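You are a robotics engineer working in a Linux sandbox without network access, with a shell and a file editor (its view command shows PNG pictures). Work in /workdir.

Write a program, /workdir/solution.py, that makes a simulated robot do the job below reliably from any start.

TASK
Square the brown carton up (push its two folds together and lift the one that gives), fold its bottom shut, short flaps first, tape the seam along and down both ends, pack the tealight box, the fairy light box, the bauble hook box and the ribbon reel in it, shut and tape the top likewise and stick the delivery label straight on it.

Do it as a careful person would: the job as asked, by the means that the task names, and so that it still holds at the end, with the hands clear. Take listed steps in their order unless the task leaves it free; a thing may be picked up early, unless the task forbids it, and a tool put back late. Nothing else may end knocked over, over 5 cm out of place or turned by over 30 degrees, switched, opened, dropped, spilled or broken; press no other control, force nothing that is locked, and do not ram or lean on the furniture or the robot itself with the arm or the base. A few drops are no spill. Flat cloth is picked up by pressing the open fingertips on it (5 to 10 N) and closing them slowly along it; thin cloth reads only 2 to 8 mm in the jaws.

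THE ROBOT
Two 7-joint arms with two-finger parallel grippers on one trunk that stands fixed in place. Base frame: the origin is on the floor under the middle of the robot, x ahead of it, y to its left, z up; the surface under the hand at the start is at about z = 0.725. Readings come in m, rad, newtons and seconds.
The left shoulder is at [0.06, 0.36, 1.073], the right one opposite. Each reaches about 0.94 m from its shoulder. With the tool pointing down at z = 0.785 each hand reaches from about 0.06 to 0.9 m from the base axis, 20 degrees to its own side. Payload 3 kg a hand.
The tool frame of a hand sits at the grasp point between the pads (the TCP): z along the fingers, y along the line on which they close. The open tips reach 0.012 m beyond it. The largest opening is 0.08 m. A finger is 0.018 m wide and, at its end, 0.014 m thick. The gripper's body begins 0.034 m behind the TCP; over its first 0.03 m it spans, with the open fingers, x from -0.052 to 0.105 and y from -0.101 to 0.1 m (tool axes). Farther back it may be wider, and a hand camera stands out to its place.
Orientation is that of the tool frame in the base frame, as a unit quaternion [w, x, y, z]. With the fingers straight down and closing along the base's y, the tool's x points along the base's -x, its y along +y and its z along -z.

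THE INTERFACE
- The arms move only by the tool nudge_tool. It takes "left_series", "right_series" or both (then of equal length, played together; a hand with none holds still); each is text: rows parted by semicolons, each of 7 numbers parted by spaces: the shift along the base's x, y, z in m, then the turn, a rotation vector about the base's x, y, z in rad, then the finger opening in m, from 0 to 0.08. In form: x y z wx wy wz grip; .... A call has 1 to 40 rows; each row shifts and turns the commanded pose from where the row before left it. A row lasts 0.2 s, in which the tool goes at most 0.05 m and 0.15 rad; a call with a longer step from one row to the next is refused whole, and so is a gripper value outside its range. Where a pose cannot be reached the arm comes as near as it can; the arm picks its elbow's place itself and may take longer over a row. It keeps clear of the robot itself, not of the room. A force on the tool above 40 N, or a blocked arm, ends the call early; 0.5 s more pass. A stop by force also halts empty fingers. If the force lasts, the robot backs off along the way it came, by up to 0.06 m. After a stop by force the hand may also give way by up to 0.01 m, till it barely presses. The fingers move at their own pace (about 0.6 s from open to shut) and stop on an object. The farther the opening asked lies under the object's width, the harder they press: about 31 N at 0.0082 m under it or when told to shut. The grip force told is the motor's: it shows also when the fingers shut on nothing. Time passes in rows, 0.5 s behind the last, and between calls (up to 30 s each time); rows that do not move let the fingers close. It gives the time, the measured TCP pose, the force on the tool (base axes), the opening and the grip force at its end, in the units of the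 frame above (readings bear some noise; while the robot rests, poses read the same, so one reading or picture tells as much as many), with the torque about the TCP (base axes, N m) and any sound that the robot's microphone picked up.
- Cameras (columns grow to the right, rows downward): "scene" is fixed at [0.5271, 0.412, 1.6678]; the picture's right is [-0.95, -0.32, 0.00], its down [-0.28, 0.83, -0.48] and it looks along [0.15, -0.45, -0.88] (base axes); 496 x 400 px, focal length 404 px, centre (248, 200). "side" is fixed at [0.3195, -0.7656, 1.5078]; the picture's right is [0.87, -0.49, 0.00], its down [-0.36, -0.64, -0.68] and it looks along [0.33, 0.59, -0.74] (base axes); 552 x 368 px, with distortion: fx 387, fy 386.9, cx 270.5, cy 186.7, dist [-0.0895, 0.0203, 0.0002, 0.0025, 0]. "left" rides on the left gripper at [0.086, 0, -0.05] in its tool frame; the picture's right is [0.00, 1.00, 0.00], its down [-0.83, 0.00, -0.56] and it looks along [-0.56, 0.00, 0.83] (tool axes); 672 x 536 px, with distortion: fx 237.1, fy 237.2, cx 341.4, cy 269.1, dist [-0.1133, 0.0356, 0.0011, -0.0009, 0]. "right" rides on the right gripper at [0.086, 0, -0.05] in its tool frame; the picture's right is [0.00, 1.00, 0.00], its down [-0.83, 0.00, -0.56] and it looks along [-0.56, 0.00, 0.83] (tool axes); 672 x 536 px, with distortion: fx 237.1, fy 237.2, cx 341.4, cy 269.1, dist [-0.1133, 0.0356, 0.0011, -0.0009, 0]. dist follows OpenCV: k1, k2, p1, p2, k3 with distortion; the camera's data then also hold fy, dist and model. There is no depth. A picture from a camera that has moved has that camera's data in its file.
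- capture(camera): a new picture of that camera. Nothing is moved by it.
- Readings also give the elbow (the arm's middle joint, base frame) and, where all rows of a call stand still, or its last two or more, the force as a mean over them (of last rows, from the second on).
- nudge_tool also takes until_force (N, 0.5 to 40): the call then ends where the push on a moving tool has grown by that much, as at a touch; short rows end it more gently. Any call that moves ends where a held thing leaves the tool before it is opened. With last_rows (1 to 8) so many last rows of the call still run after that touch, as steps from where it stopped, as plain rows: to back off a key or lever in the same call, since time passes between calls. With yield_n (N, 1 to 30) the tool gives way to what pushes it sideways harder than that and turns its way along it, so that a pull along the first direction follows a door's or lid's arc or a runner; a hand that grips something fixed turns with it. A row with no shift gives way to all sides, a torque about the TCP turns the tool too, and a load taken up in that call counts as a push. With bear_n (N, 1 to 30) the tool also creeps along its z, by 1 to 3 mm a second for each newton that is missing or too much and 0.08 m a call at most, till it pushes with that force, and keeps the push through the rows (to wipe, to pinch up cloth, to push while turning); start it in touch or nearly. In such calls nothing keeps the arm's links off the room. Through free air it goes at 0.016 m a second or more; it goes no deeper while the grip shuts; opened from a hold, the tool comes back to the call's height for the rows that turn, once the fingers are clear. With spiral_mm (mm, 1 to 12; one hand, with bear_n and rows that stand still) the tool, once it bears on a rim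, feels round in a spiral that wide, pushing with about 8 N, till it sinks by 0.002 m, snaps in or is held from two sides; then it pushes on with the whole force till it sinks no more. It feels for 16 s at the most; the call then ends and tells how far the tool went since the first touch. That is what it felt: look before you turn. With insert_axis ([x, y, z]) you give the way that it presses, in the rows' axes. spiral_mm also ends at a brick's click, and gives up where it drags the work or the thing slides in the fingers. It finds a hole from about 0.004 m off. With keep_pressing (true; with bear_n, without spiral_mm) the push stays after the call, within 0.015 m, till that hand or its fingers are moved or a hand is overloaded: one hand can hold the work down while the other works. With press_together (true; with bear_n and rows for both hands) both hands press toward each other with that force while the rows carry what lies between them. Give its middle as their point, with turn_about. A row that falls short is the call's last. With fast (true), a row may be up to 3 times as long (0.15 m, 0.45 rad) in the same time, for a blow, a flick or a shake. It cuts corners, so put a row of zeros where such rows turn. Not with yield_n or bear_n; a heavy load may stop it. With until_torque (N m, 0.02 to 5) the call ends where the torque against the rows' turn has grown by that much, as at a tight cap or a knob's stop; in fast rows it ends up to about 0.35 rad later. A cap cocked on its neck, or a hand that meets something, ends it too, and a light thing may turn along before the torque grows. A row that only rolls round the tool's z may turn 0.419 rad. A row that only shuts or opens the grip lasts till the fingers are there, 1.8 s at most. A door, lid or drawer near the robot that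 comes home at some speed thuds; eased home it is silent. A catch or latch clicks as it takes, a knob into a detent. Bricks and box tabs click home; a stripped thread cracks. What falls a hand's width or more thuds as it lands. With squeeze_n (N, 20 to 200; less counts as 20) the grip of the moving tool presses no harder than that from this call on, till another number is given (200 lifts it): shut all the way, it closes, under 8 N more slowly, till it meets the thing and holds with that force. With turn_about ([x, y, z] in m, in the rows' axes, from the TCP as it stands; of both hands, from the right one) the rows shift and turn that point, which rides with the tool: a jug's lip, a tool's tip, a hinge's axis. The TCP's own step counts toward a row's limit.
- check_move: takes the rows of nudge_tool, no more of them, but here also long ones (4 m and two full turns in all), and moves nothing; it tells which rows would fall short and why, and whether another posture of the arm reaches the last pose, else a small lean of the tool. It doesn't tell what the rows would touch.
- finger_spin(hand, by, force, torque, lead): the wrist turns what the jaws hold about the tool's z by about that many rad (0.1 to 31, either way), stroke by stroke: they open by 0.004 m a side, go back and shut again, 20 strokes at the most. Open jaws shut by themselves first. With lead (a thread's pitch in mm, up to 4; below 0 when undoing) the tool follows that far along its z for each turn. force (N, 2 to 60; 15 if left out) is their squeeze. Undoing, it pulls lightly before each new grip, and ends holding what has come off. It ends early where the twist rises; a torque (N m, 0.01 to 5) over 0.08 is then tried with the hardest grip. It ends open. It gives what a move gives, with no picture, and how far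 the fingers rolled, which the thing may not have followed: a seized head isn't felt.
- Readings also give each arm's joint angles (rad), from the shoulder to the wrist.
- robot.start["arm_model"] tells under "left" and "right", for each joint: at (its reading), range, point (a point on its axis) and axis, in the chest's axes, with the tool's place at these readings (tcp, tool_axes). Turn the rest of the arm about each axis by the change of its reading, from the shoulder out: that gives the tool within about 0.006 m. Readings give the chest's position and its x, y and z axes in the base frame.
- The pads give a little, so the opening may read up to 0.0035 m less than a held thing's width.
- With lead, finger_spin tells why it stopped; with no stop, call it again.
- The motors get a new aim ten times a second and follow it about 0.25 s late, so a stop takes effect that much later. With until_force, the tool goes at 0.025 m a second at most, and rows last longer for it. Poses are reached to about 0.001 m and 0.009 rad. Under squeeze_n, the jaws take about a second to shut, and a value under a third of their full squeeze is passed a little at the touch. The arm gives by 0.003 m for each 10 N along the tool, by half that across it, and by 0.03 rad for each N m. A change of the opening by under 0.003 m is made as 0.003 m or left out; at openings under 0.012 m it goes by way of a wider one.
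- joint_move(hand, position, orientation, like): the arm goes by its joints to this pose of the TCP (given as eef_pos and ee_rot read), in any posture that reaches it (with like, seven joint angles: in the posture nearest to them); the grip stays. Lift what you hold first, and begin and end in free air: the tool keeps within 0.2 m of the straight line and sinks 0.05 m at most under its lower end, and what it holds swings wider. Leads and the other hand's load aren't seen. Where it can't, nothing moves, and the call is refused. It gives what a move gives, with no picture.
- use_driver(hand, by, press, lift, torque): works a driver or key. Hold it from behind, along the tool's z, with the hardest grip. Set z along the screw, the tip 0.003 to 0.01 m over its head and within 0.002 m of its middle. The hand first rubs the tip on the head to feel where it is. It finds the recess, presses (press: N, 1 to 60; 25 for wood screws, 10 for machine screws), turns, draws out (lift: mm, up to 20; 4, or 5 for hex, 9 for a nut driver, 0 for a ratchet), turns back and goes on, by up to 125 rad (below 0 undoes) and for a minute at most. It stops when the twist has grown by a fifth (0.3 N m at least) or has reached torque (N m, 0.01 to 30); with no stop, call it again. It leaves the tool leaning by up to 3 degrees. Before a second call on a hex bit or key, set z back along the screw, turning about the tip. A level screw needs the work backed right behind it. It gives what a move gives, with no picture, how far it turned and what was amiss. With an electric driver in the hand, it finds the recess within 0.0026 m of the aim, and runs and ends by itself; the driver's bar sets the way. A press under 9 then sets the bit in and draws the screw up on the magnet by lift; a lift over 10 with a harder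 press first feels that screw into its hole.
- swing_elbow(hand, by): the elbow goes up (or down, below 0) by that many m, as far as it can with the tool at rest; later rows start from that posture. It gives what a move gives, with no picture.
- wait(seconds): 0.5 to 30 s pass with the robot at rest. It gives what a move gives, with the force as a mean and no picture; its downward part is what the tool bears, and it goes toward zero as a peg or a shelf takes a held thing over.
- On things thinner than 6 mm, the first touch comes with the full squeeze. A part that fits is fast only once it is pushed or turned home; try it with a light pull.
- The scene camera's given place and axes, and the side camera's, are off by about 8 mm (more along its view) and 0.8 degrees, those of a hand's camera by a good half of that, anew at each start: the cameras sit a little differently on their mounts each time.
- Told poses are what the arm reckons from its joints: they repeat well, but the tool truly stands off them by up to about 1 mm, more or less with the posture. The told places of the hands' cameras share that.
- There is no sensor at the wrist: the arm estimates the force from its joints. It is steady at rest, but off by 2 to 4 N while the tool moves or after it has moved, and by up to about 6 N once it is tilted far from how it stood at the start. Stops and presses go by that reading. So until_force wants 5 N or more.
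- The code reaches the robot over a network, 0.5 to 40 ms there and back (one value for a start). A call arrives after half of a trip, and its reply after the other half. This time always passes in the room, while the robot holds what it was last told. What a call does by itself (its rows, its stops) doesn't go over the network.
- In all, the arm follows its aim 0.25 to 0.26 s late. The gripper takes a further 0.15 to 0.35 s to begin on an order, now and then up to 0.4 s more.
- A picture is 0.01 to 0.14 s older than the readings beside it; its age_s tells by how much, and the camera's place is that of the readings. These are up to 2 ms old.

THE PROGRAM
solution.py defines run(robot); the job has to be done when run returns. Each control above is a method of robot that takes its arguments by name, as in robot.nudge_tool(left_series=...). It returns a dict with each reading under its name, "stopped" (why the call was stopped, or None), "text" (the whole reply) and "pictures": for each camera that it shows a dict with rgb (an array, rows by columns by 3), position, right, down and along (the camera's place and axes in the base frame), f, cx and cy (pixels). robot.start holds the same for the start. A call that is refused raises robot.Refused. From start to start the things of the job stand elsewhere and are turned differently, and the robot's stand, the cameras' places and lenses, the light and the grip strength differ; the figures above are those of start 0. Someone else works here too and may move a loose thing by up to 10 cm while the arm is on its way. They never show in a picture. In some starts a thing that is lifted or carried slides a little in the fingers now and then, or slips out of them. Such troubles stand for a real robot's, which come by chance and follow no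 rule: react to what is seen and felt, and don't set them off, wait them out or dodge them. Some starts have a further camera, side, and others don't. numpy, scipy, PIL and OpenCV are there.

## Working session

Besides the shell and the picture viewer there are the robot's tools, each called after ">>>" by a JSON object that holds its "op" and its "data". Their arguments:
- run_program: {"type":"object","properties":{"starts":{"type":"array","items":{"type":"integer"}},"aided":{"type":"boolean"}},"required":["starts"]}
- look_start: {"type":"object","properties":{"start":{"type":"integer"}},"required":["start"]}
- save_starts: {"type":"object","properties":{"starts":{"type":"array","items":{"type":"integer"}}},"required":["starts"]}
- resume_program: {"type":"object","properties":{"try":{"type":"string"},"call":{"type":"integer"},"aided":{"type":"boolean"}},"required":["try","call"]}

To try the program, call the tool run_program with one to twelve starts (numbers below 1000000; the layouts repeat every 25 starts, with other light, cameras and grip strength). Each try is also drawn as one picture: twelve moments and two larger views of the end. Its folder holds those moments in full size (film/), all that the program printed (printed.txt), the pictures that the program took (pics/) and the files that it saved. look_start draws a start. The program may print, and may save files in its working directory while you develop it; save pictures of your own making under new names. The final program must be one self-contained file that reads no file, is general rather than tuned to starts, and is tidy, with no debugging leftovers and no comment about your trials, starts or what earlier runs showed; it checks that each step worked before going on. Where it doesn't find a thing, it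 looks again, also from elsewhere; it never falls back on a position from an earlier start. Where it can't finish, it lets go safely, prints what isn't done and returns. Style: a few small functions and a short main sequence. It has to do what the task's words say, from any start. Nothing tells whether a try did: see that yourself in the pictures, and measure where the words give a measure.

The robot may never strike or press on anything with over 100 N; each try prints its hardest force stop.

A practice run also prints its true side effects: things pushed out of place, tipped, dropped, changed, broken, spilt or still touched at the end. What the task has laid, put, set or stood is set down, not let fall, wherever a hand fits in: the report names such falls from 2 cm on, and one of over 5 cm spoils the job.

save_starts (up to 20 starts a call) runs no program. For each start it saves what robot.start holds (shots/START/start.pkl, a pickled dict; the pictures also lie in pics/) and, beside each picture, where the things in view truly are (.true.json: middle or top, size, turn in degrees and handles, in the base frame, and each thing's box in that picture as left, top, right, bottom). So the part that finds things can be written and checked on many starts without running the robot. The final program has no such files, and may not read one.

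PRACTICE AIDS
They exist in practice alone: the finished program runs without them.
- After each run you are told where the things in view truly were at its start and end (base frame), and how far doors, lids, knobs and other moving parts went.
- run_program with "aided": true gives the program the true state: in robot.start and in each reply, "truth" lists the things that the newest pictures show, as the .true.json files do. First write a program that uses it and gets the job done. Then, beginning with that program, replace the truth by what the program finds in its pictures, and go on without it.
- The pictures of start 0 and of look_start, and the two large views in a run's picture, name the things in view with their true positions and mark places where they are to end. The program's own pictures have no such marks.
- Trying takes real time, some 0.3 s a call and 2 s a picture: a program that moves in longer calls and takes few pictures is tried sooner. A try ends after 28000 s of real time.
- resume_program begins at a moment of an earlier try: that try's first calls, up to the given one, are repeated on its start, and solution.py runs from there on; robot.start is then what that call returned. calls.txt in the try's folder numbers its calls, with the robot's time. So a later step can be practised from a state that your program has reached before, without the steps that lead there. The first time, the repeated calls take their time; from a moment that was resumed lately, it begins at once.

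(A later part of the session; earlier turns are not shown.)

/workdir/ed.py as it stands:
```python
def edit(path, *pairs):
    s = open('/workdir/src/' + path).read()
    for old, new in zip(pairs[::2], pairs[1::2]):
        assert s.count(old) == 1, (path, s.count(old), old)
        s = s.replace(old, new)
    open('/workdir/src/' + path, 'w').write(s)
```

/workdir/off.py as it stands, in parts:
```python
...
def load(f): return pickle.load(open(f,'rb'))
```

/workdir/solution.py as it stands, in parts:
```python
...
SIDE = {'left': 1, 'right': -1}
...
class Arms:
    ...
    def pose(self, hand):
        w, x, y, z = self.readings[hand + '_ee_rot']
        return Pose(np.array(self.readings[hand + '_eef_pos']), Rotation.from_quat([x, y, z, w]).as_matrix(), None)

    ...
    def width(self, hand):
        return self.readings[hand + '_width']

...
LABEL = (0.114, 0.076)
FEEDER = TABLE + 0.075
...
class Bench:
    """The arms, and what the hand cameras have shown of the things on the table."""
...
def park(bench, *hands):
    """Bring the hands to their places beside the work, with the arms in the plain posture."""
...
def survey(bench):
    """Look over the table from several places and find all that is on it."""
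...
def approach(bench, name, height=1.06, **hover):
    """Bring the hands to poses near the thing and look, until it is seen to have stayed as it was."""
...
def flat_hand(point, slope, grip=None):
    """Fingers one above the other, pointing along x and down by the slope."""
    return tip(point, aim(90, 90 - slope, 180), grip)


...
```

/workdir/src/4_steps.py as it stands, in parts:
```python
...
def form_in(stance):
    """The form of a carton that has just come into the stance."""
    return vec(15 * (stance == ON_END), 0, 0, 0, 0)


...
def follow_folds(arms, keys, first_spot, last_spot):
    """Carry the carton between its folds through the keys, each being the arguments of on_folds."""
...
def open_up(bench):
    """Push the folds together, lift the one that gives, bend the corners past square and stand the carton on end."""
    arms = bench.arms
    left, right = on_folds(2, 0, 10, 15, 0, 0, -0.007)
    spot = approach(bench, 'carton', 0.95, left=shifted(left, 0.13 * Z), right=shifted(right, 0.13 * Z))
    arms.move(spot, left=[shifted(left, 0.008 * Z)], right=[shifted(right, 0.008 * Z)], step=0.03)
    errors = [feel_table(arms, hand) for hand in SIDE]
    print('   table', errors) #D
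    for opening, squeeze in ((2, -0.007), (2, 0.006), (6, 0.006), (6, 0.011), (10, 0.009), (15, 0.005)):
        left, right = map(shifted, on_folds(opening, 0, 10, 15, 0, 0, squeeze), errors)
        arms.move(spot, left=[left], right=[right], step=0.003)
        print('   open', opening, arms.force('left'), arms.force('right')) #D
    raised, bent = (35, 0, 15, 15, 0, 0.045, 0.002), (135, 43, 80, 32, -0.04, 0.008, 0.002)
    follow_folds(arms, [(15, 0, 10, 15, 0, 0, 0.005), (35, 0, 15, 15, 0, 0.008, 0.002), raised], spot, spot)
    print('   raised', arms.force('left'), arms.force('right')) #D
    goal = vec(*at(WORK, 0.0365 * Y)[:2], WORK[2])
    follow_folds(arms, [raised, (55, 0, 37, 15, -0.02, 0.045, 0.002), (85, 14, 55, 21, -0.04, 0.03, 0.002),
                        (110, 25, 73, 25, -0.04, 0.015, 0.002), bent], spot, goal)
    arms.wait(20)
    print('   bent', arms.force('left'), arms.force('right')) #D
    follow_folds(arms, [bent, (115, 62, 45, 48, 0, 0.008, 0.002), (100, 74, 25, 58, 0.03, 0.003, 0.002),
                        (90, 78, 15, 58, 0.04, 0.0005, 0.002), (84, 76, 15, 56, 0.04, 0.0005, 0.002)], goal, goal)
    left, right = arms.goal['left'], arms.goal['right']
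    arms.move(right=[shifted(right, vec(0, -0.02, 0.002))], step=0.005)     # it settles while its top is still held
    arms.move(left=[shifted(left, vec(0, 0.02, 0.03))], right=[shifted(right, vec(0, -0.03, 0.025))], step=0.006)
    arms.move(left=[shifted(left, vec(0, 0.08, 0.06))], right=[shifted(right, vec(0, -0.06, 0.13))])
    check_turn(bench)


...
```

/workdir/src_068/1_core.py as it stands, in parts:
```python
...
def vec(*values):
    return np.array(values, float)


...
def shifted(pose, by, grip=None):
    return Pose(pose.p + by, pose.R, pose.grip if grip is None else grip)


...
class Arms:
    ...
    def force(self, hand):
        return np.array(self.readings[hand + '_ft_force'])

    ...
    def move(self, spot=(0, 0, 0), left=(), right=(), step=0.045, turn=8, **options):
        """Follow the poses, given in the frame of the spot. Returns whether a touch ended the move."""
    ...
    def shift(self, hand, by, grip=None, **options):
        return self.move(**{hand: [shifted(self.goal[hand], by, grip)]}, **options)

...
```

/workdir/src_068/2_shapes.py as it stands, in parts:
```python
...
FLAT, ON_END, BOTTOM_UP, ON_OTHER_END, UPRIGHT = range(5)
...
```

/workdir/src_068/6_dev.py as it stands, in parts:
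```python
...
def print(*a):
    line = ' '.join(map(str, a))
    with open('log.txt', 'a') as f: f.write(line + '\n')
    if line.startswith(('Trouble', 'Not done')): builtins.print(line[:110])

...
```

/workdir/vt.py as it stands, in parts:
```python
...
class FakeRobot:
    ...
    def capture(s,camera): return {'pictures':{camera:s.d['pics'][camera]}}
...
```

```bash
cd /workdir; python3 - <<'E'
from ed import edit
edit('4_steps.py', """    follow_folds(arms, [bent, (115, 62, 45, 48, 0, 0.008, 0.002), (100, 74, 25, 58, 0.03, 0.003, 0.002),
                        (90, 78, 15, 58, 0.04, 0.0005, 0.002), (84, 76, 15, 56, 0.04, 0.0005, 0.002)], goal, goal)
""", """    follow_folds(arms, [bent, (135, 61, 56, 42, 0.003, 0.008, 0.002), (131, 76, 36, 56, 0.041, 0.002, 0.002),
                        (116, 78, 20, 59, 0.043, -0.002, 0.002), (98, 78, 15, 59, 0.044, -0.002, 0.002)], goal, goal)
    print('   pinned', arms.force('left'), arms.force('right')) #D
""", """    arms.move(right=[shifted(right, vec(0, -0.02, 0.002))], step=0.005)     # it settles while its top is still held
    arms.move(left=[shifted(left, vec(0, 0.02, 0.03))], right=[shifted(right, vec(0, -0.03, 0.025))], step=0.006)
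    arms.move(left=[shifted(left, vec(0, 0.08, 0.06))], right=[shifted(right, vec(0, -0.06, 0.13))])
""", """    arms.shift('right', vec(0, -0.035, -0.015), step=0.005)     # the end wall settles while the left hand holds the top
    arms.shift('left', vec(0, 0.015, 0.025), step=0.005)
    arms.move(left=[shifted(left, vec(0, 0.08, 0.06))], right=[shifted(right, vec(0, -0.07, 0.1))])
""", "vec(15 * (stance == ON_END), 0, 0, 0, 0)", "vec(13 * (stance == ON_END), 0, 0, 0, 0)")
E
sed -n 640,1015p src/4_steps.py
```

```text
    arms.shift(hand, 0.05 * Z, step=0.025)
    print('   picked', name, arms.width(hand), grasp.width) #D
    require(abs(arms.width(hand) - grasp.width) < 0.013, f'the {name} is not well in the hand')


def set_down(bench, hand, spot):
    arms, (name, grasp) = bench.arms, bench.arms.held[hand]
    arms.travel(spot, max(TABLE + 0.12, arms.goal[hand].p[2]), **{hand: shifted(grasp, 0.012 * Z)})
    arms.shift(hand, -0.02 * Z, until_force=6, step=0.004)
    arms.let_go(hand, grasp.grip)
    arms.shift(hand, 0.12 * Z)
    bench.spot[name] = spot


def free_spot(bench, name, grasp, limit):
    """A spot left of the limit that the carrying hand reaches and from which the good can be packed, if any."""
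    others, later, here = bench.points(name), packing_scene(bench, name), bench.spot[name]
    outline = np.concatenate(bench.shape(name)[0])
    box = [(outline.min(axis=0), outline.max(axis=0) + Z)]
    spots = [vec(x, y, here[2] + turn) for x in np.arange(0.6, 0.81, 0.02) for turn in range(-100, 101, 20)
             for y in np.arange(0.08, 0.35 if grasp.hand == 'left' else 0.19, 0.02)]
    spots = [spot for spot in spots if (at(spot, outline).min(axis=0) > (0.57, limit, 0)).all()]
    for spot in sorted(spots, key=lambda spot: 0.3 * apart(spot, here) - min(spot[1], 0.25) + max(spot[0], 0.72)):
        if gap(seen_from(spot, others), box) > 0.02 and all(any(room > 0.005 for _, room in feasible(grasps, spot, scene))
                                                            for grasps, scene in (([grasp], others), (packing_grasps(bench, name), later))):
            stops = ((here, 0.22), (here, 0.1), (spot, 0.1), (spot, 0), (spot, 0.32))
            if bench.arms.reaches(grasp.hand, [shifted(placed(place, grasp.pose), lift * Z) for place, lift in stops]):
                return spot
    return None


def move_aside(bench, name, limit):
    """Carry a good to a better spot; returns whether there is a way to."""
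    park(bench, *SIDE)
    grasp = choose_grasp(bench, name, carrying_grasps(bench.size(name)))
    goal = grasp and free_spot(bench, name, grasp, limit)
    print('   bring', name, grasp and (grasp.hand, swing_and_twist(grasp.hand, placed(bench.spot[name], grasp.pose).R).round()), goal) #D
    if goal is None:
        return False
    pick(bench, name, grasp)
    set_down(bench, grasp.hand, goal)
    bench.look(name, grasp.hand)
    park(bench, grasp.hand)
    return True


def roomy_spot(bench, name, touch, bay, grasps, *avoid):
    """Where near by, toward the bay, the hand can drag a thing so that it has more room, also for the grasps; if anywhere."""
    here, others, boxes = bench.spot[name], bench.points(name), bounds(bench.shape(name))

    def merit(spot):
        way = [here + share * (spot - here) for share in (0, 0.3, 0.6, 1)]
        rooms = [gap(seen_from(place, others), boxes) for place in way]
        squeeze = min(0, min(rooms) - min(rooms[0], 0.005), *(hand_gap(touch.hand, placed(place, touch.pose), others) for place in way))
        scene = np.concatenate([others, backdrop(bench, name, spot), *(at(spot, points) for points in avoid)])
        options = () if spot is here else feasible(grasps, spot, scene)
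        gain = max([0] + [0.01 + room for _, room in options]) if grasps else 0.3 * rooms[-1]
        return gain + min(rooms[-1], 0.02) + 3 * squeeze - 0.08 * np.hypot(*(spot[:2] - bay[:2]))

    spots = [vec(x, y, here[2]) for x in np.arange(0.63, max(0.86, here[0] - 0.05), 0.035) for y in np.arange(-0.53, 0.3, 0.035)]
    best = max((spot for spot in spots if 0.03 < apart(spot, here) < 0.18), key=merit, default=here)
    return best if merit(best) > merit(here) + 0.002 else None


def drag(bench, name, touch, goal):
    """Press on a thing with the fingertips and draw it over the table."""
    arms, hand = bench.arms, touch.hand
    first, *way = [shifted(pose, 0.012 * Z) for pose in lead_in(touch)]
    spot = approach(bench, name, 0.98, **{hand: first})
    print('   poke', name, bench.lie[name], spot.round(3), swing_and_twist(hand, placed(spot, touch.pose).R).round()) #D
    arms.move(spot, **{hand: way}, step=0.012)
    require(arms.shift(hand, -0.03 * Z, until_force=7, step=0.004), f'the hand did not meet the {name}')
    arms.shift(hand, -0.004 * Z)
    arms.shift(hand, (goal - spot) * (1, 1, 0), step=0.008)
    print('   dragged', (goal - spot).round(3), arms.force(hand)) #D
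    arms.move(goal * (1, 1, 0) + spot * Z, **{hand: [way[-1], first]}, step=0.02)


def drag_out(bench, name):
    """Draw a good away from what hems it in; returns whether there is a way to."""
    top = (TABLE + bench.size(name)[2]) * Z
    touch = choose_grasp(bench, name, [touch for hand in SIDE for touch in fingertips_at(hand, top)])
    goal = touch and roomy_spot(bench, name, touch, vec(0.68, 0.2), packing_grasps(bench, name))
    if goal is not None:
        drag(bench, name, touch, goal)
    return goal is not None


def plough(bench, name):
    """Push a good out from under the left flap with the carton, moved from within, and bring that back; if it lies there."""
    def inside(side, far, lift):
        return tip((0, side * (WIDTH / 2 - FINGER) + far, rim(bench) - 0.02 + lift), aim(90), 0.08)

    x, y, _ = seen_from(bench.spot['carton'], bench.spot[name] * (1, 1, 0))
    if abs(x) > LENGTH / 2 or not 0 < y < 0.2:
        return False
    spot = approach(bench, 'carton', right=inside(0, 0, 0.15))
    bench.arms.move(spot, right=[inside(1, -0.025, 0.06), inside(1, -0.025, 0)], step=0.02)
    bench.arms.move(spot, right=[inside(1, 0.15, 0)], step=0.008)
    print('   ploughed', bench.arms.force('right')) #D
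    bench.arms.move(spot, right=[inside(-1, 0.17, 0), inside(-1, 0, 0), inside(-1, 0.03, 0)], step=0.01)
    bench.arms.shift('right', 0.15 * Z)
    return True


def fetch_goods(bench):
    """While the carton lies flat, fetch the goods that the packing hand could not take later, from the right on."""
    for name in sorted(GOODS.keys() & bench.spot, key=lambda name: bench.spot[name][1]):
        spot = bench.spot[name]
        scene = np.concatenate([packing_scene(bench, name), backdrop(bench, name, spot)])
        if not any(feasible(packing_grasps(bench, name), spot, scene)):
            move_aside(bench, name, bench.spot['carton'][1] + FOLD + 0.05)


def over_slot(name, lift):
    slot = SLOTS[name]
    return tip(slot.point + lift * Z, rot(Y, -slot.tilt) @ aim(90, slot.lean, 90), 0.08)


def packing_grasp(bench, name):
    """A grasp from which the good can be packed; the good is first brought to where there is one."""
    for _ in range(4):
        require(name in bench.spot, f'the {name} is not found')
        grasp = choose_grasp(bench, name, packing_grasps(bench, name))
        if grasp:
            return grasp
        if not move_aside(bench, name, 0.05):
            require(plough(bench, name) or drag_out(bench, name), f'the {name} cannot be reached')
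            park(bench, *SIDE)
            survey(bench)
    raise Trouble(f'the {name} cannot be gripped')


def put_in(bench, name):
    arms = bench.arms
    park(bench, 'right')
    pick(bench, name, packing_grasp(bench, name))
    spot = approach(bench, 'carton', 0.98, left=over_slot(name, 0.17))
    arms.move(spot, left=[over_slot(name, 0.06)], step=0.03)
    arms.move(spot, left=[over_slot(name, bench.size(name)[2] - GOODS[name][2])], step=0.005, until_force=9)
    print('   in', arms.force('left'), arms.goal['left'].p[2] - over_slot(name, 0).p[2], arms.width('left')) #D
    arms.let_go('left', arms.width('left') + 0.015)
    del bench.spot[name]
    arms.shift('left', 0.035 * Z, step=0.015)
    arms.move(spot, left=[over_slot(name, 0.17)._replace(grip=None)])


def is_packed(bench, name):
    """Whether the good is seen in the carton, on its floor or on other goods."""
    x, y, _ = approach(bench, 'carton', 0.98, left=over_slot(name, 0.17))
    views, inside = [bench.view('left')], (x - 0.1, x + 0.1, y - 0.07, y + 0.07)
    return bench.find_lie(name, views, inside, levels=(0.007, 0.043)) > 0.7


def pack(bench, name):
    if name in bench.spot:
        put_in(bench, name)
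    require(is_packed(bench, name), f'the {name} is not seen in the carton')
    bench.stowed.add(name)


# ---------------------------------------------------------------- a fallen tape gun

TAIL = vec(-0.168, *HANDLE[1:])          # gripped here, the gun swings nose down
TAIL_TO_NOSE = 0.285
BAY = vec(0.75, -0.39, 0)                # free space beside the work place


def gun_body(lie):
    """Points on all of the gun but its tail."""
    points = cloud(gun_shape(lie))
    return points[points[:, 0] > TAIL[0] + 0.04]


def tail_grasps(lie):
    return [Grasp('right', Pose(in_lie(lie, TAIL), rot(X, tilt) @ aim(turn, lean, 180), 0.05), 0.022)
            for tilt in (0, 14, -14) for lean in (0, 20, -20, 35, -35) for turn in (0, 180) if lie <= HUB_DOWN]


def lay_gun(bench):
    """Let the gun hang from its tail, turn it, and lay it down in the bay from its nose on, hub up."""
    arms, (x, y, z), R = bench.arms, *bench.arms.goal['right'][:2]
    turn = 0 if arms.held['right'][1].R[:, 1] @ LIES[bench.lie['tape gun']][0] @ Y > 0 else 180

    def raised(angle):
        arc = TAIL_TO_NOSE * vec(1.15 * (1 - cos(angle)), 0, sin(angle))
        return Pose(TAIL + arc, aim(turn, np.interp(angle, (0, 40), (15, 50)), 180), None)

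    hanging = at(BAY, (-0.03, TAIL[1], 1.13))
    way = [Pose(point, R, None) for point in (vec(x, y, max(z, 1.0)), vec(min(x, 0.78), *hanging[1:]), hanging)]
    arms.move(right=[*way, Pose(hanging, aim(turn), None)], step=0.015, turn=5)
    print('   hanging', arms.width('right'), arms.force('right'), arms.readings['right_moment']) #D
    arms.move(BAY, right=[raised(angle) for angle in range(70, -1, -5)], step=0.012, turn=5, squeeze_n=200)
    print('   laid', arms.width('right'), arms.force('right'), arms.readings['right_moment'], arms.heard); arms.heard = '' #D
    arms.let_go('right', 0.05)
    arms.shift('right', 0.15 * Z)
    bench.lie['tape gun'], bench.spot['tape gun'] = HUB_UP, BAY


def lift_gun(bench):
    """Take a gun that lies flat by its tail and lay it down afresh, if the tail is free."""
    lie = bench.lie['tape gun']
    grasp = choose_grasp(bench, 'tape gun', tail_grasps(lie), at(bench.spot['tape gun'], gun_body(lie)))
    if grasp:
        pick(bench, 'tape gun', grasp)
        lay_gun(bench)
    return grasp


def uncover_gun(bench):
    """Slide the carton to the left, off a gun that lies behind it or leans on it."""
    here, others = bench.spot['carton'], bench.points('carton', 'tape gun')
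    outline = [((-LENGTH / 2, -WIDTH / 2, 0), (LENGTH / 2, WIDTH / 2, 2))]
    least = min(0.01, gap(seen_from(here, others), outline) - 0.003)
    spots = (vec(*at(here, far * Y)[:2], here[2]) for far in np.arange(0, 0.05 - here[1], 0.01))
    free = list(itertools.takewhile(lambda spot: gap(seen_from(spot, others), outline) > least, spots))
    if len(free) > 4:
        slide_carton(bench, free[-1])
    return len(free) > 4


def tip_gun_over(bench):
    """Push a gun that stands on edge at the top of its roll, if it has room to fall flat."""
    arms, spot, lie, others = bench.arms, bench.spot['tape gun'], bench.lie['tape gun'], bench.points('tape gun')
    for push in (-LIES[lie][0] @ Z, LIES[lie][0] @ Z) if lie in (ON_ROLL, ON_ROLLER) else ():
        falls = [vec(*at(spot, far * push)[:2], spot[2]) for far in (0.05, 0.11)]
        clear = falls[1][0] > 0.6 and min(gap(seen_from(fall, others), bounds(gun_shape(lie))) for fall in falls) > -0.01
        touch = clear and choose_grasp(bench, 'tape gun', fingertips_at('right', (TABLE + 0.083) * Z - 0.056 * push),
                                       bench.points_of('tape gun'), others - 0.09 * rot(Z, spot[2]) @ push)
        if touch:
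            spot = approach(bench, 'tape gun', 0.98, right=lead_in(touch)[0])
            way = [shifted(touch.pose, far * push + up * Z) for far, up in ((0.014, 0), (0.036, 0.016), (0.09, 0.02))]
            arms.move(spot, right=lead_in(touch), step=0.02)
            arms.move(spot, right=way, step=0.005)
            print('   tipped', arms.force('right'), arms.heard); arms.heard = '' #D
            arms.shift('right', 0.15 * Z)
            return True
    return False


def drag_gun(bench):
    """Press on the gun's roll, or else on its nose or its tail, and draw it home or toward a better spot."""
    lie, here = bench.lie['tape gun'], bench.spot['tape gun']
    almost_home = gun_near(bench, bench.home, 0.06)
    roll, roller = gun_shape(lie)[0], in_lie(lie, drum(*ROLLER[:2], ROLLER_RADIUS, (TABLE, TABLE + 0.058)))
    tops = [(vec(0, -0.008, TAIL[2]), roll[..., 2].max(), roller), (ROLLER, roller[..., 2].max(), roll), (TAIL, TAIL[2] + 0.016, roll)]
    for point, height, other_part in tops[:1 if lie > HUB_DOWN else 3]:
        touches = fingertips_at('right', vec(*in_lie(lie, point)[:2], height))
        touch = choose_grasp(bench, 'tape gun', touches, at(here, cloud([other_part])))
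        goal = touch and (bench.home if almost_home else roomy_spot(bench, 'tape gun', touch, BAY, tail_grasps(lie)[:6], gun_body(lie)))
        if goal is not None:
            drag(bench, 'tape gun', touch, goal)
            return True
    return False


def gun_near(bench, spot, limit):
    """Whether the gun lies hub up within the limit of the spot."""
    return 'tape gun' in bench.spot and bench.lie['tape gun'] == HUB_UP and apart(bench.spot['tape gun'], spot) < limit


def tidy_up(bench):
    """Make sure that the gun lies in its place, also after it has slipped from the hand, and the carton in the work place."""
    for _ in range(10):
        spot = bench.spot.get('tape gun')
        if gun_near(bench, bench.home, 0.025) and room_at_gun(bench, spot) > 0:
            if apart(bench.spot['carton'], WORK) > 0.03:
                slide_carton(bench, WORK)
            return
        park(bench, *SIDE)
        handy = gun_near(bench, bench.home, 0.08) or gun_near(bench, BAY, 0.08)
        if handy and choose_grasp(bench, 'tape gun', [Grasp('right', GUN_GRASP, 0.022)]):
            take_gun(bench)
            put_gun_back(bench)
        else:
            remedies = [] if spot is None else [drag_gun, lift_gun] if handy else [lift_gun, tip_gun_over, drag_gun]
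            require(any(remedy(bench) for remedy in (*remedies, uncover_gun)), 'the tape gun cannot be reached')
            park(bench, 'right')
            survey(bench)
    raise Trouble('the tape gun is not in its place')


# ---------------------------------------------------------------- label

LABEL_PLACE = vec(-0.02, 0.03, 0)        # on the top's left half, its long side along the seam


def flat_hand(point, slope, grip=None):
    """Fingers one above the other, pointing along x and down by the slope."""
    return tip(point, aim(90, 90 - slope, 180), grip)


def peel_label(bench):
    """Pinch the end that juts out from the feeder and lift the label off."""
    arms = bench.arms
    end = vec(-LABEL[0] / 2, 0, FEEDER)
    spot = approach(bench, 'label', right=flat_hand(end + (-0.04, 0, 0.11), 55, 0.03))
    for slope in range(33, 58, 5):
        way = [flat_hand(end + offset, slope) for offset in ((-0.022, 0, 0), (0.012, 0, 0), (0.019, 0, 0.007), (-0.002, 0, 0.08))]
        if arms.reaches('right', [placed(spot, pose) for pose in way]):
            break
    print('   slope', slope, spot) #D
    arms.move(spot, right=way[:1])
    arms.move(spot, right=way[1:3], step=0.008)
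    arms.hold('right', 'label', way[2], 200)
    arms.move(spot, right=way[3:], step=0.005)
    arms.move(spot, right=[flat_hand(end + (-0.03, 0, 0.16), 45)], step=0.02)
    left_behind = bench.sight('label', [bench.view('right')], spot, bench.form)
    if left_behind.quality > CLEAR and apart(left_behind.spot, spot) < 0.01:
        arms.let_go('right', 0.03)
        raise Trouble('the label has stayed on the feeder')


def lay_label(bench):
    """Lay the label down from its far end; the left hand pins that while the right lets go."""
    arms = bench.arms
    top, strip = rim(bench) + CARD / 2, LABEL[0] / 3
    far = LABEL_PLACE + vec(LABEL[0] / 2, 0, top)

    def lay(share):
        slopes = vec(52 * (1 - share) ** 2, 46 * (1 - share), 35 + 15 * share)
        back = vec(strip, strip, 0.02) @ np.c_[-cos(slopes), 0 * slopes, sin(slopes)]
        return flat_hand(far + back, slopes[2])

    pin = tip(far + (-0.012, 0.022, 0.002), aim(90, 70, 90), 0)
    spot = approach(bench, 'carton', left=shifted(pin, vec(0, 0.12, 0.05)))
    arms.travel(spot, top + 0.15, right=flat_hand((0.1, -0.2, top + 0.14), 50))
    arms.move(spot, right=[shifted(lay(0), 0.06 * Z)])
    arms.move(spot, right=[lay(0)], step=0.02)
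    bench.stowed.add('label')
    del arms.held['right']
    arms.move(spot, right=[lay(share) for share in np.linspace(0.125, 1, 8)], step=0.004)
    arms.move(spot, left=[shifted(pin, 0.025 * Z)], step=0.03)
    arms.move(spot, left=[pin], step=0.004)
    print('   pinned', arms.force('left')) #D
    arms.let_go('right', 0.008)
    arms.move(spot, right=[shifted(lay(1), vec(-0.03, 0, 0.018)), shifted(lay(1), vec(-0.07, 0, 0.065))], step=0.005)
    arms.move(spot, left=[shifted(pin, 0.03 * Z), shifted(pin, vec(0, 0.15, 0.08))])
    park(bench, *SIDE)


def label_on_top(bench):
    """The spot at which the label is seen on the carton's top."""
    spot = inspect_carton(bench)
    views, top = [bench.view(hand) for hand in SIDE], (spot[0] - 0.11, spot[0] + 0.11, spot[1] - 0.08, spot[1] + 0.08)
    seen = bench.sight('label', views, vec(*at(spot, LABEL_PLACE)[:2], spot[2]), bench.form, top, rim(bench) + CARD / 2 - FEEDER)
    require(seen.quality > 0.85, 'the label is not seen on the carton')
    return seen.spot


def rub_label(bench, spot):
    arms, top = bench.arms, rim(bench) + CARD / 2
    dabs = [tip((x, 0, top), aim(0), 0.035) for x in np.linspace(LABEL[0] / 3, -LABEL[0] / 3, 3)]
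    park(bench, 'left')
    arms.travel(spot, top + 0.1, right=shifted(dabs[0], 0.03 * Z))
    for dab in dabs:
        arms.move(spot, right=[shifted(dab, z * Z) for z in (0.03, 0.008)], step=0.02)
        arms.move(spot, right=[shifted(dab, -0.004 * Z)] * 2, step=0.004)
        print('   dab', arms.force('right')) #D
        arms.shift('right', 0.034 * Z)


def stick_label(bench):
    if 'label' not in bench.stowed:
        if 'right' not in bench.arms.held:
            peel_label(bench)
        lay_label(bench)
    rub_label(bench, label_on_top(bench))
    skew = wrap(label_on_top(bench)[2] - bench.spot['carton'][2], 90)
    print('   label skew', skew) #D
    require(abs(skew) < 10, 'the label is not straight')
    park(bench, *SIDE)
```

```bash
cd /workdir; grep -E "taped|label skew|Trouble" runs/068_*/log.txt | grep -v 165 | cut -c6-150; grep -A14 "stick the label" runs/068_start164/log.txt | cut -c1-260
```

```text
068_start164/log.txt:   taped [1. 1. 1.] [61, 63]
068_start164/log.txt:   taped [1. 1. 1.] [80, 80]
068_start164/log.txt:Trouble: stopped in row 1 (right hand): the force on the tool passed its limit at 40 N (the readings are from after the stop
068_start164/log.txt:   label skew 0.3374634019318776
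068_start166/log.txt:Trouble: the tealight box has been moved
068_start166/log.txt:   taped [1. 1. 1.] [61, 62]
068_start166/log.txt:   taped [1. 1. 1.] [80, 80]
068_start166/log.txt:   label skew -0.09516441718498925
068_start167/log.txt:   taped [1. 1. 1.] [62, 63]
068_start167/log.txt:   taped [1. 1. 1.] [75, 80]
068_start167/log.txt:   label skew 0.28012621241040847
068_start168/log.txt:   taped [1. 1. 1.] [40, 62]
068_start168/log.txt:   taped [1. 1. 1.] [80, 76]
068_start168/log.txt:   label skew -0.32504250524240774
068_start169/log.txt:   taped [1. 1. 1.] [60, 61]
068_start169/log.txt:Trouble: the tealight box has been moved
068_start169/log.txt:   taped [1. 1. 1.] [80, 80]
068_start169/log.txt:   label skew -0.6538000317893449
068_start170/log.txt:   taped [1. 1. 1.] [61, 62]
068_start170/log.txt:Trouble: the tealight box has been moved
068_start170/log.txt:   taped [1. 1. 1.] [76, 80]
068_start170/log.txt:   label skew -0.21540938542531762
068_start171/log.txt:   taped [1. 1. 1.] [60, 62]
068_start171/log.txt:Trouble: a thing has slipped from the hand
068_start171/log.txt:   taped [1. 1. 1.] [80, 80]
068_start171/log.txt:   label skew -0.33982290906519097
068_start172/log.txt:Trouble: a thing has slipped from the hand
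068_start172/log.txt:   taped [1. 1. 1.] [59, 61]
068_start172/log.txt:Trouble: a thing has slipped from the hand
068_start172/log.txt:   taped [1. 1. 1.] [76, 80]
068_start172/log.txt:   label skew -0.2421383498279326
068_start173/log.txt:   taped [1. 1. 1.] [61, 63]
068_start173/log.txt:   taped [1. 1. 1.] [80, 80]
068_start173/log.txt:   label skew 0.22783781454346297
068_start175/log.txt:   taped [1. 1. 1.] [60, 62]
068_start175/log.txt:   taped [1. 1. 1.] [80, 80]
068_start175/log.txt:   label skew -0.5107891970269804
068_start176/log.txt:   taped [1. 1. 1.] [61, 62]
068_start176/log.txt:   taped [1. 1. 1.] [80, 80]
068_start176/log.txt:   label skew -0.09424790868004607
== 14 stick the label on call 370 t=754.5
   sight label 1 1.84 [ 0.9076 -0.5921  2.9273] 
   slope 33 [ 0.9075518  -0.59214759  2.92731034]
Trouble: stopped in row 1 (right hand): the force on the tool passed its limit at 40 N (the readings are from after the stop); the commanded pose is now the measured one
   ['attempt:1853', 'stick_label:1785', 'peel_label:1724', 'hold:189', 'shift:186', 'move:182', 'require:33'] 763.2
   sight carton 8 1.6 [ 0.6418 -0.1349 -9.7918] [-2. 90. 90. 90. 90.]
   sight carton 8 0.67 [ 0.6504 -0.1308 -9.7005] [2. 0. 0. 0. 0.]
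   sight carton 8 1.6 [ 0.6414 -0.1349 -9.6846] [-2. 90. 90. 90. 90.]
   sight tape gun 8 1.76 [ 0.8565 -0.4314  1.5046] 
   sight label 8 1.79 [ 0.9069 -0.592   2.372 ] 
   sight label 1 1.81 [ 0.9066 -0.5934  2.3019] 
   slope 33 [ 0.90663747 -0.59340404  2.30190348]
   sight label 1 0.05 [ 0.9067 -0.5939  2.3642] 
   sight carton 1 1.6 [ 0.6422 -0.1354 -9.9593] [-2. 90. 90. 90. 90.]
   pinned [-1.6 -0.1 10.1]
```

```bash
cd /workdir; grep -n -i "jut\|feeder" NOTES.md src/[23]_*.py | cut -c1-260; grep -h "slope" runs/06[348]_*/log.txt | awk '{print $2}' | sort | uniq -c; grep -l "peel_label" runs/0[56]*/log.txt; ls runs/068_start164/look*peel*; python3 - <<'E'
import pickle,glob,numpy as np
for f in sorted(glob.glob('runs/068_start164/look*peel*')):
    d=pickle.load(open(f,'rb'))
    print(f, {k:(v.get('centre'),v.get('yaw'),v.get('size')) for k,v in d['truth'].items() if 'label' in k or 'gun' in k})
E
sed -n 368,378p runs/068_start164/calls.txt
```

```text
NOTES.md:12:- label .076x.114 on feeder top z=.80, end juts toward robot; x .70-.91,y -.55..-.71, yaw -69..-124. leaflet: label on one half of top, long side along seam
src/2_shapes.py:11:FEEDER = TABLE + 0.075
src/2_shapes.py:110:    return [block((-LABEL[0] / 2, LABEL[0] / 2), (-LABEL[1] / 2, LABEL[1] / 2), (FEEDER - 0.0002, FEEDER))]
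src/2_shapes.py:113:def feeder_shape():
src/2_shapes.py:114:    return [*label_shape(), block((-0.035, 0.085), (-0.06, 0.06), (TABLE, FEEDER + 0.002))]
src/3_sight.py:257:        return at(self.spot[name], cloud(feeder_shape() if name == 'label' else self.shape(name)))
     33 33
runs/050_start17/log.txt
runs/050_start2/log.txt
runs/050_start21/log.txt
runs/050_start22/log.txt
runs/050_start6/log.txt
runs/050_start8/log.txt
runs/068_start164/log.txt
runs/068_start164/look097_peel_label_approach.pkl
runs/068_start164/look106_peel_label_approach.pkl
runs/068_start164/look107_stick_label_peel_label.pkl
runs/068_start164/look097_peel_label_approach.pkl {'delivery label': ([0.909, -0.592, 0.8], -87.0, [0.076, 0.114, 0.0]), 'label feeder': ([0.935, -0.591, 0.762], -87.0, [0.12, 0.118, 0.075]), 'red tape gun': ([0.823, -0.441, 0.754], 2.0, [0.307, 0.125, 0.058])}
runs/068_start164/look106_peel_label_approach.pkl {'delivery label': ([0.909, -0.593, 0.8], -88.0, [0.076, 0.114, 0.0]), 'label feeder': ([0.936, -0.591, 0.762], -87.0, [0.12, 0.118, 0.075]), 'red tape gun': ([0.823, -0.441, 0.754], 2.0, [0.307, 0.125, 0.058])}
runs/068_start164/look107_stick_label_peel_label.pkl {'delivery label': ([0.842, -0.595, 0.925], -87.0, [0.076, 0.114, 0.0]), 'label feeder': ([0.935, -0.591, 0.762], -87.0, [0.12, 0.118, 0.075]), 'red tape gun': ([0.823, -0.441, 0.754], 2.0, [0.307, 0.125, 0.058])}
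368 750.5 s nudge_tool
369 750.5 s capture
370 754.5 s nudge_tool
371 757.6 s nudge_tool
372 757.6 s capture
373 757.7 s check_move
374 759.6 s nudge_tool
375 762.2 s nudge_tool
376 763.2 s nudge_tool
377 764.8 s wait
378 765.5 s nudge_tool
```

```bash
cd /workdir; cat src/[1-5]_*.py > solution.py; cat >> solution.py <<'E'


def run(robot):
    np.set_printoptions(suppress=True, linewidth=200)
    bench = Bench(robot); arms = bench.arms
    survey(bench); park(bench, *SIDE)
    end = vec(-LABEL[0] / 2, 0, FEEDER)
    spot = approach(bench, 'label', right=flat_hand(end + (-0.04, 0, 0.11), 55, 0.03))
    for k, pinch in enumerate(((0.0205, 0, 0.01), (0.021, 0, 0.012), (0.019, 0, 0.007), (0.0205, 0, 0.01))):
        way = [flat_hand(end + offset, 33, 0.03) for offset in ((-0.022, 0, 0), (0.012, 0, 0), pinch, (-0.002, 0, 0.08))]
        arms.move(spot, right=way[:1])
        arms.move(spot, right=way[1:3], step=0.008)
        f0 = arms.force('right')
        try: arms.shift('right', 0 * Z, 0, squeeze_n=200)
        except Trouble as t: print('XX', t)
        print('XX', pinch, f0, arms.force('right'), arms.readings['right_moment'], arms.width('right'), (1000 * (arms.pose('right').p - arms.goal['right'].p)).round(1))
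        cv2.imwrite(f'p{k}.png', robot.capture(camera='right')['pictures']['right']['rgb'][..., ::-1])
        if k < 3:
            arms.shift('right', 0 * Z, 0.03); arms.move(spot, right=way[:1], step=0.008)
    arms.move(spot, right=[way[3]._replace(grip=0)], step=0.005)
    cv2.imwrite(f'p9.png', robot.capture(camera='right')['pictures']['right']['rgb'][..., ::-1])
E
```

```text
(no output)
```

>>> {"op": "run_program", "data": {"starts": [164,166], "aided": true}}

```text
start 164: the program ran to its end; ended at 60 s after 39 calls; force stops 0; side effects: order label is still touched; picture: runs/075_start164/film.png
truly, at the start (base frame, m): brown carton middle [0.68, -0.015, 0.727], turned -92.0 degrees; tealight box middle [0.601, 0.18, 0.743], turned 62.0 degrees; brown carton inside top [0.636, -0.013, 0.803], turned -92.0 degrees; fairy light box middle [0.87, 0.187, 0.745], turned 168.0 degrees; bauble hook box middle [0.864, 0.006, 0.737], turned 7.0 degrees; ribbon reel middle [0.748, 0.189, 0.74], turned 165.0 degrees; delivery label middle [0.909, -0.592, 0.8], turned -87.0 degrees; brown carton back wall middle [0.675, -0.165, 0.736], turned to 178.0 degrees (shut 90.0, open 0.0); brown carton back bottom flap middle [0.586, -0.161, 0.736], turned to 0.0 degrees (shut 90.0, open 0.0); brown carton back top flap middle [0.764, -0.168, 0.736], turned to 0.0 degrees (shut 90.0, open 0.0); wooden gift tray middle [0.706, 0.69, 0.74], turned -90.0 degrees; red tape gun middle [0.822, -0.441, 0.754], turned 2.0 degrees; brown carton front bottom flap middle [0.591, -0.012, 0.727], turned to 0.0 degrees (shut 90.0, open 0.0); brown carton left wall middle [0.681, 0.02, 0.733], turned to 2.0 degrees (shut 90.0, open 0.0); brown carton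 front top flap middle [0.769, -0.018, 0.727], turned to 0.0 degrees (shut 90.0, open 0.0); brown carton left bottom flap middle [0.596, 0.023, 0.733], turned to 0.0 degrees (shut 90.0, open 0.0)
truly, at the end (base frame, m): brown carton middle [0.68, -0.015, 0.727], turned -92.0 degrees; tealight box middle [0.601, 0.18, 0.743], turned 62.0 degrees; brown carton inside top [0.636, -0.013, 0.803], turned -92.0 degrees; fairy light box middle [0.87, 0.187, 0.745], turned 168.0 degrees; bauble hook box middle [0.864, 0.006, 0.737], turned 7.0 degrees; ribbon reel middle [0.748, 0.189, 0.74], turned 165.0 degrees; delivery label middle [0.871, -0.594, 0.854], turned -88.0 degrees; label feeder middle [0.934, -0.591, 0.762], turned -88.0 degrees; red tape gun middle [0.822, -0.441, 0.754], turned 2.0 degrees; brown carton right top flap middle [0.759, -0.203, 0.729], turned to -0.0 degrees (shut 90.0, open 0.0); wooden gift tray middle [0.706, 0.69, 0.74], turned -90.0 degrees
truly, parts that move: brown carton back wall turns from 90 (shut) to 0 (open) degrees: 178 at the start, 178 to 178 on the way, 178 at the end; brown carton back bottom flap turns from 90 (shut) to 0 (open) degrees: 0 at the start, 0 to 0 on the way, 0 at the end; brown carton back top flap turns from 90 (shut) to 0 (open) degrees: 0 at the start, 0 to 0 on the way, 0 at the end; brown carton front bottom flap turns from 90 (shut) to 0 (open) degrees: 0 at the start, 0 to 0 on the way, 0 at the end; brown carton left wall turns from 90 (shut) to 0 (open) degrees: 2 at the start, 2 to 2 on the way, 2 at the end; brown carton front top flap turns from 90 (shut) to 0 (open) degrees: 0 at the start, 0 to 0 on the way, 0 at the end; brown carton left bottom flap turns from 90 (shut) to 0 (open) degrees: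 0 at the start, 0 to 0 on the way, 0 at the end; brown carton left top flap turns from 90 (shut) to 0 (open) degrees: 0 at the start, 0 to 0 on the way, 0 at the end
   sight carton 8 1.45 [ 0.6792 -0.0909 -2.3196] [0. 0. 0. 0. 0.]
   sight tape gun 8 1.39 [ 0.8616 -0.4351  1.2478] 
   sight label 8 1.48 [ 0.9136 -0.5963  4.2893] 
   sight tealight box 8 1.37 [ 0.603   0.1799 62.7455] 
   sight fairy light box 8 1.4 [  0.8714   0.1895 -11.1455] 
   sight ribbon reel 8 1.29 [ 0.7505  0.1891 -0.5   ] 
   sight carton 8 1.62 [ 0.6775 -0.0904 -2.1167] [0. 0. 0. 0. 0.]
   sight tape gun 8 1.78 [ 0.8553 -0.4315  1.6191] 
   sight label 8 1.79 [ 0.9074 -0.591   3.4596] 
   sight tealight box 8 1.77 [ 0.6015  0.1796 62.1181] 
   sight fairy light box 8 1.82 [  0.8699   0.1857 -11.7753] 
   sight ribbon reel 8 1.48 [ 0.7486  0.1873 -0.5   ] 
   sight bauble hook box 8 1.85 [0.8619 0.0054 7.5117] 
   sight label 1 1.83 [ 0.9072 -0.592   2.6955] 
XX (0.0205, 0, 0.01) [2.1 1.4 0.3] [4.4 1.1 2. ] [-0.2, -0.09, -0.18] 0.0002 [1.  0.3 1.5]
XX (0.021, 0, 0.012) [1.  1.2 0.6] [ 0.3 -0.8  0.6] [-0.31, -0.05, -0.13] 0.0002 [-0.2  0.4  0.9]
XX (0.019, 0, 0.007) [ 0.5  0.  -0.6] [2.8 1.6 4. ] [-0.4, -0.26, -0.08] 0.0004 [1.  0.7 3.5]
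XX (0.0205, 0, 0.01) [-0.4  0.6  0.5] [1.1 0.4 0.9] [-0.26, -0.2, 0.15] 0.0004 [-0.3  0.4  0.3]

start 166: the program ran to its end; ended at 60 s after 39 calls; force stops 1, the hardest at 40 N; side effects: order label is still touched; picture: runs/075_start166/film.png
truly, at the start (base frame, m): brown carton middle [0.666, -0.1, 0.727], turned -74.0 degrees; tealight box middle [0.606, 0.101, 0.743], turned -28.0 degrees; brown carton inside top [0.623, -0.112, 0.803], turned -74.0 degrees; fairy light box middle [0.705, 0.231, 0.745], turned 105.0 degrees; bauble hook box middle [0.588, 0.266, 0.737], turned 30.0 degrees; ribbon reel middle [0.793, 0.113, 0.74], turned 152.0 degrees; delivery label middle [0.832, -0.663, 0.8], turned -69.0 degrees; brown carton back bottom flap middle [0.621, -0.268, 0.736], turned to 0.0 degrees (shut 90.0, open 0.0); brown carton back wall middle [0.707, -0.244, 0.736], turned to 178.0 degrees (shut 90.0, open 0.0); brown carton front bottom flap middle [0.581, -0.124, 0.727], turned to 0.0 degrees (shut 90.0, open 0.0); red tape gun middle [0.698, -0.454, 0.754], turned 2.0 degrees; brown carton left bottom flap middle [0.575, -0.089, 0.733], turned to 0.0 degrees (shut 90.0, open 0.0); brown carton back top flap middle [0.792, -0.22, 0.736], turned to 0.0 degrees (shut 90.0, open 0.0); brown carton left wall middle [0.657, -0.066, 0.733], turned to 2.0 degrees (shut 90.0, open 0.0); brown carton left top flap middle [0.739, -0.043, 0.733], turned to 0.0 degrees (shut 90.0, open 0.0); brown carton front top flap middle [0.752, -0.076, 0.727], turned to 0.0 degrees (shut 90.0, open 0.0)
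truly, at the end (base frame, m): brown carton middle [0.666, -0.1, 0.727], turned -74.0 degrees; tealight box middle [0.606, 0.101, 0.743], turned -28.0 degrees; brown carton inside top [0.623, -0.112, 0.803], turned -74.0 degrees; fairy light box middle [0.705, 0.231, 0.745], turned 105.0 degrees; bauble hook box middle [0.588, 0.266, 0.737], turned 30.0 degrees; ribbon reel middle [0.793, 0.113, 0.74], turned 152.0 degrees; delivery label middle [0.794, -0.677, 0.856], turned -70.0 degrees; label feeder middle [0.854, -0.655, 0.762], turned -70.0 degrees; red tape gun middle [0.698, -0.454, 0.754], turned 2.0 degrees; wooden gift tray middle [0.706, 0.64, 0.74], turned -90.0 degrees; brown carton right bottom flap middle [0.635, -0.301, 0.729], turned to -0.0 degrees (shut 90.0, open 0.0)
truly, parts that move: brown carton back bottom flap turns from 90 (shut) to 0 (open) degrees: 0 at the start, 0 to 0 on the way, 0 at the end; brown carton back wall turns from 90 (shut) to 0 (open) degrees: 178 at the start, 178 to 178 on the way, 178 at the end; brown carton front bottom flap turns from 90 (shut) to 0 (open) degrees: 0 at the start, 0 to 0 on the way, 0 at the end; brown carton left bottom flap turns from 90 (shut) to 0 (open) degrees: 0 at the start, 0 to 0 on the way, 0 at the end; brown carton back top flap turns from 90 (shut) to 0 (open) degrees: 0 at the start, 0 to 0 on the way, 0 at the end; brown carton left wall turns from 90 (shut) to 0 (open) degrees: 2 at the start, 2 to 2 on the way, 2 at the end; brown carton left top flap turns from 90 (shut) to 0 (open) degrees: 0 at the start, 0 to 0 on the way, 0 at the end; brown carton front top flap turns from 90 (shut) to 0 (open) degrees: 0 at the start, 0 to 0 on the way, 0 at the end
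   sight carton 8 1.18 [ 0.6872 -0.1732 16.0078] [0. 0. 0. 0. 0.]
   sight tape gun 8 1.21 [ 0.7389 -0.4452  1.7229] 
   sight label 8 1.37 [ 0.8372 -0.6706 21.2072] 
   sight tealight box 8 1.04 [  0.6023   0.1018 -29.5739] 
   sight fairy light box 8 1.08 [  0.7077   0.2374 -70.0478] 
   sight ribbon reel 8 0.97 [ 0.7922  0.1184 -0.5   ] 
   sight carton 8 1.61 [ 0.6871 -0.1723 15.6172] [0. 0. 0. 0. 0.]
   sight tape gun 8 1.79 [ 0.7321 -0.4444  1.5821] 
   sight label 8 1.71 [ 0.8315 -0.6635 19.6904] 
   sight tealight box 8 1.63 [  0.6057   0.0998 -27.8311] 
   sight fairy light box 8 1.76 [  0.7048   0.2289 -74.5587] 
   sight ribbon reel 8 1.52 [ 0.7927  0.1121 -0.5   ] 
   sight bauble hook box 8 1.88 [ 0.5878  0.264  29.7419] 
   sight label 1 1.84 [ 0.8316 -0.6628 20.6027] 
XX (0.0205, 0, 0.01) [ 0.  -1.4 -1.5] [ 1.3 -0.3  1.8] [-0.08, -0.21, 0.17] 0.0004 [0.5 0.4 1.3]
XX (0.021, 0, 0.012) [-0.8 -1.8 -1.7] [-2.6 -3.4 -2.1] [0.2, 0.29, 0.36] 0.0004 [-0.8  0.2 -1.8]
XX stopped in row 1 (right hand): the force on the tool passed its limit at 40 N (the readings are from after the stop); the commanded pose is now the measured one
XX (0.019, 0, 0.007) [-0.4 -2.4 -1.2] [ 1.5 -1.9  2.1] [0.01, -0.11, 0.36] 0.0004 [0. 0. 0.]
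XX (0.0205, 0, 0.01) [-0.6 -1.8 -1.4] [ 0.3 -1.9 -1.7] [-0.07, -0.17, 0.35] 0.0004 [ 0.3 -0.  -0.4]
```

```bash
cd /workdir; grep -h XX runs/075_*/printed.txt
```

```text
XX (0.0205, 0, 0.01) [2.1 1.4 0.3] [4.4 1.1 2. ] [-0.2, -0.09, -0.18] 0.0002 [1.  0.3 1.5]
XX (0.021, 0, 0.012) [1.  1.2 0.6] [ 0.3 -0.8  0.6] [-0.31, -0.05, -0.13] 0.0002 [-0.2  0.4  0.9]
XX (0.019, 0, 0.007) [ 0.5  0.  -0.6] [2.8 1.6 4. ] [-0.4, -0.26, -0.08] 0.0004 [1.  0.7 3.5]
XX (0.0205, 0, 0.01) [-0.4  0.6  0.5] [1.1 0.4 0.9] [-0.26, -0.2, 0.15] 0.0004 [-0.3  0.4  0.3]
XX (0.0205, 0, 0.01) [ 0.  -1.4 -1.5] [ 1.3 -0.3  1.8] [-0.08, -0.21, 0.17] 0.0004 [0.5 0.4 1.3]
XX (0.021, 0, 0.012) [-0.8 -1.8 -1.7] [-2.6 -3.4 -2.1] [0.2, 0.29, 0.36] 0.0004 [-0.8  0.2 -1.8]
XX stopped in row 1 (right hand): the force on the tool passed its limit at 40 N (the readings are from after the stop); the commanded pose is now the measured one
XX (0.019, 0, 0.007) [-0.4 -2.4 -1.2] [ 1.5 -1.9  2.1] [0.01, -0.11, 0.36] 0.0004 [0. 0. 0.]
XX (0.0205, 0, 0.01) [-0.6 -1.8 -1.4] [ 0.3 -1.9 -1.7] [-0.07, -0.17, 0.35] 0.0004 [ 0.3 -0.  -0.4]
```

```bash
cd /workdir; python3 - <<'E'
from ed import edit
edit('4_steps.py', "(0.019, 0, 0.007), (-0.002, 0, 0.08))", "(0.0205, 0, 0.0105), (-0.002, 0, 0.08))")
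E
ls runs/068_start168/look*is_taped*; grep -B16 -m1 "taped" runs/068_start168/log.txt | cut -c1-190
```

```text
runs/068_start168/look038_tape_is_taped.pkl
runs/068_start168/look039_tape_is_taped.pkl
runs/068_start168/look040_tape_is_taped.pkl
runs/068_start168/look041_tape_is_taped.pkl
runs/068_start168/look090_tape_is_taped.pkl
runs/068_start168/look091_tape_is_taped.pkl
runs/068_start168/look092_tape_is_taped.pkl
runs/068_start168/look093_tape_is_taped.pkl
   roll [-0.106  0.008 -6.     0.008] 0 25 [-3.  -1.3 13.6] -0.43 0.022 [ 3.4 -0.8  6.2] [-0.37 -0.09  0.52  2.33  1.53  1.13  0.85] heard: rip, rip, rip, rip
   roll [ -0.128  -0.012 -62.      0.004] 0 19 [-7.7  0.4 -2.3] 0.14 0.022 [-0.8  0.  -2.1] [-0.21 -0.54  0.72  3.    2.38  1.2  -0.45] heard: rip
   roll [ -0.126  -0.013 -62.      0.004] -5 5 [-15.1   1.5  -3.6] 0.96 0.0222 [-6.4  0.4 -8. ] [-0.22 -0.52  0.73  3.01  2.4   1.23 -0.53] 
   roll [ -0.126  -0.013 -62.      0.004] -6.3 2 [-15.6   2.2  -3.9] 1.0 0.0224 [-7.   0.1 -9.2] [-0.22 -0.52  0.73  3.01  2.39  1.23 -0.55] 
   roll [ -0.126  -0.013 -62.      0.004] -7.6 2 [-15.3   2.1  -3.8] 0.97 0.0231 [-6.3 -0.  -8.9] [-0.22 -0.52  0.73  3.01  2.41  1.23 -0.58] 
   roll [ -0.126  -0.013 -62.      0.004] -8.9 2 [-14.6   1.1  -4.8] 1.07 0.0233 [-6.4  0.6 -9.8] [-0.25 -0.52  0.76  3.01  2.42  1.25 -0.6 ] 
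   roll [ -0.126  -0.013 -62.      0.004] -10.2 2 [-15.2   1.5  -5.1] 1.04 0.0238 [-6.2  1.4 -9.7] [-0.25 -0.52  0.76  3.02  2.43  1.27 -0.63] 
   roll [ -0.126  -0.013 -62.      0.004] -11.5 2 [-15.5   0.7  -5.2] 1.06 0.024 [-6.4  2.1 -9.8] [-0.25 -0.52  0.76  3.02  2.44  1.27 -0.65] 
   roll [ -0.126  -0.013 -62.      0.004] -12.8 2 [-14.4   0.9  -5. ] 0.99 0.0244 [-4.8  0.5 -8.5] [-0.26 -0.51  0.76  3.02  2.45  1.28 -0.69] 
   roll [ -0.126  -0.029 -62.      0.004] -12.8 5 [-16.1   1.9  -2.1] 0.89 0.0244 [-4.9  1.3 -6.9] [-0.29 -0.44  0.78  3.01  2.45  1.3  -0.77] heard: rip
   roll [ -0.126  -0.045 -62.      0.004] -12.8 5 [-16.8   1.9  -2.3] 0.85 0.0244 [-4.7  0.5 -7.7] [-0.33 -0.34  0.8   3.    2.44  1.32 -0.85] 
   roll [ -0.122  -0.044 -30.      0.001] 0 26 [-9.8  0.1 -3.3] 0.28 0.0222 [-0.9  0.1 -0.7] [-0.38 -0.31  0.65  2.69  1.92  1.12  0.21] heard: snap
   roll [ -0.158  -0.044 -30.      0.009] 0 5 [-5.   0.3 -4.2] -0.17 0.022 [ 1.5 -0.6  0.3] [-0.31 -0.43  0.64  2.79  1.97  1.15  0.23] 
   gun back 0.022 [-2.9 -0.6 -1.4] (array([ 0.9, -0.6,  0.5]), array([ 0.9, -0.6,  0.6])) 
   sight tape gun 1 1.8 [ 0.7569 -0.4723  4.3726] 
   sight carton 2 1.62 [ 0.6573 -0.1392 -5.944 ] [ 0. 90. 90. 90. 90.]
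   taped [1. 1. 1.] [40, 62]
```

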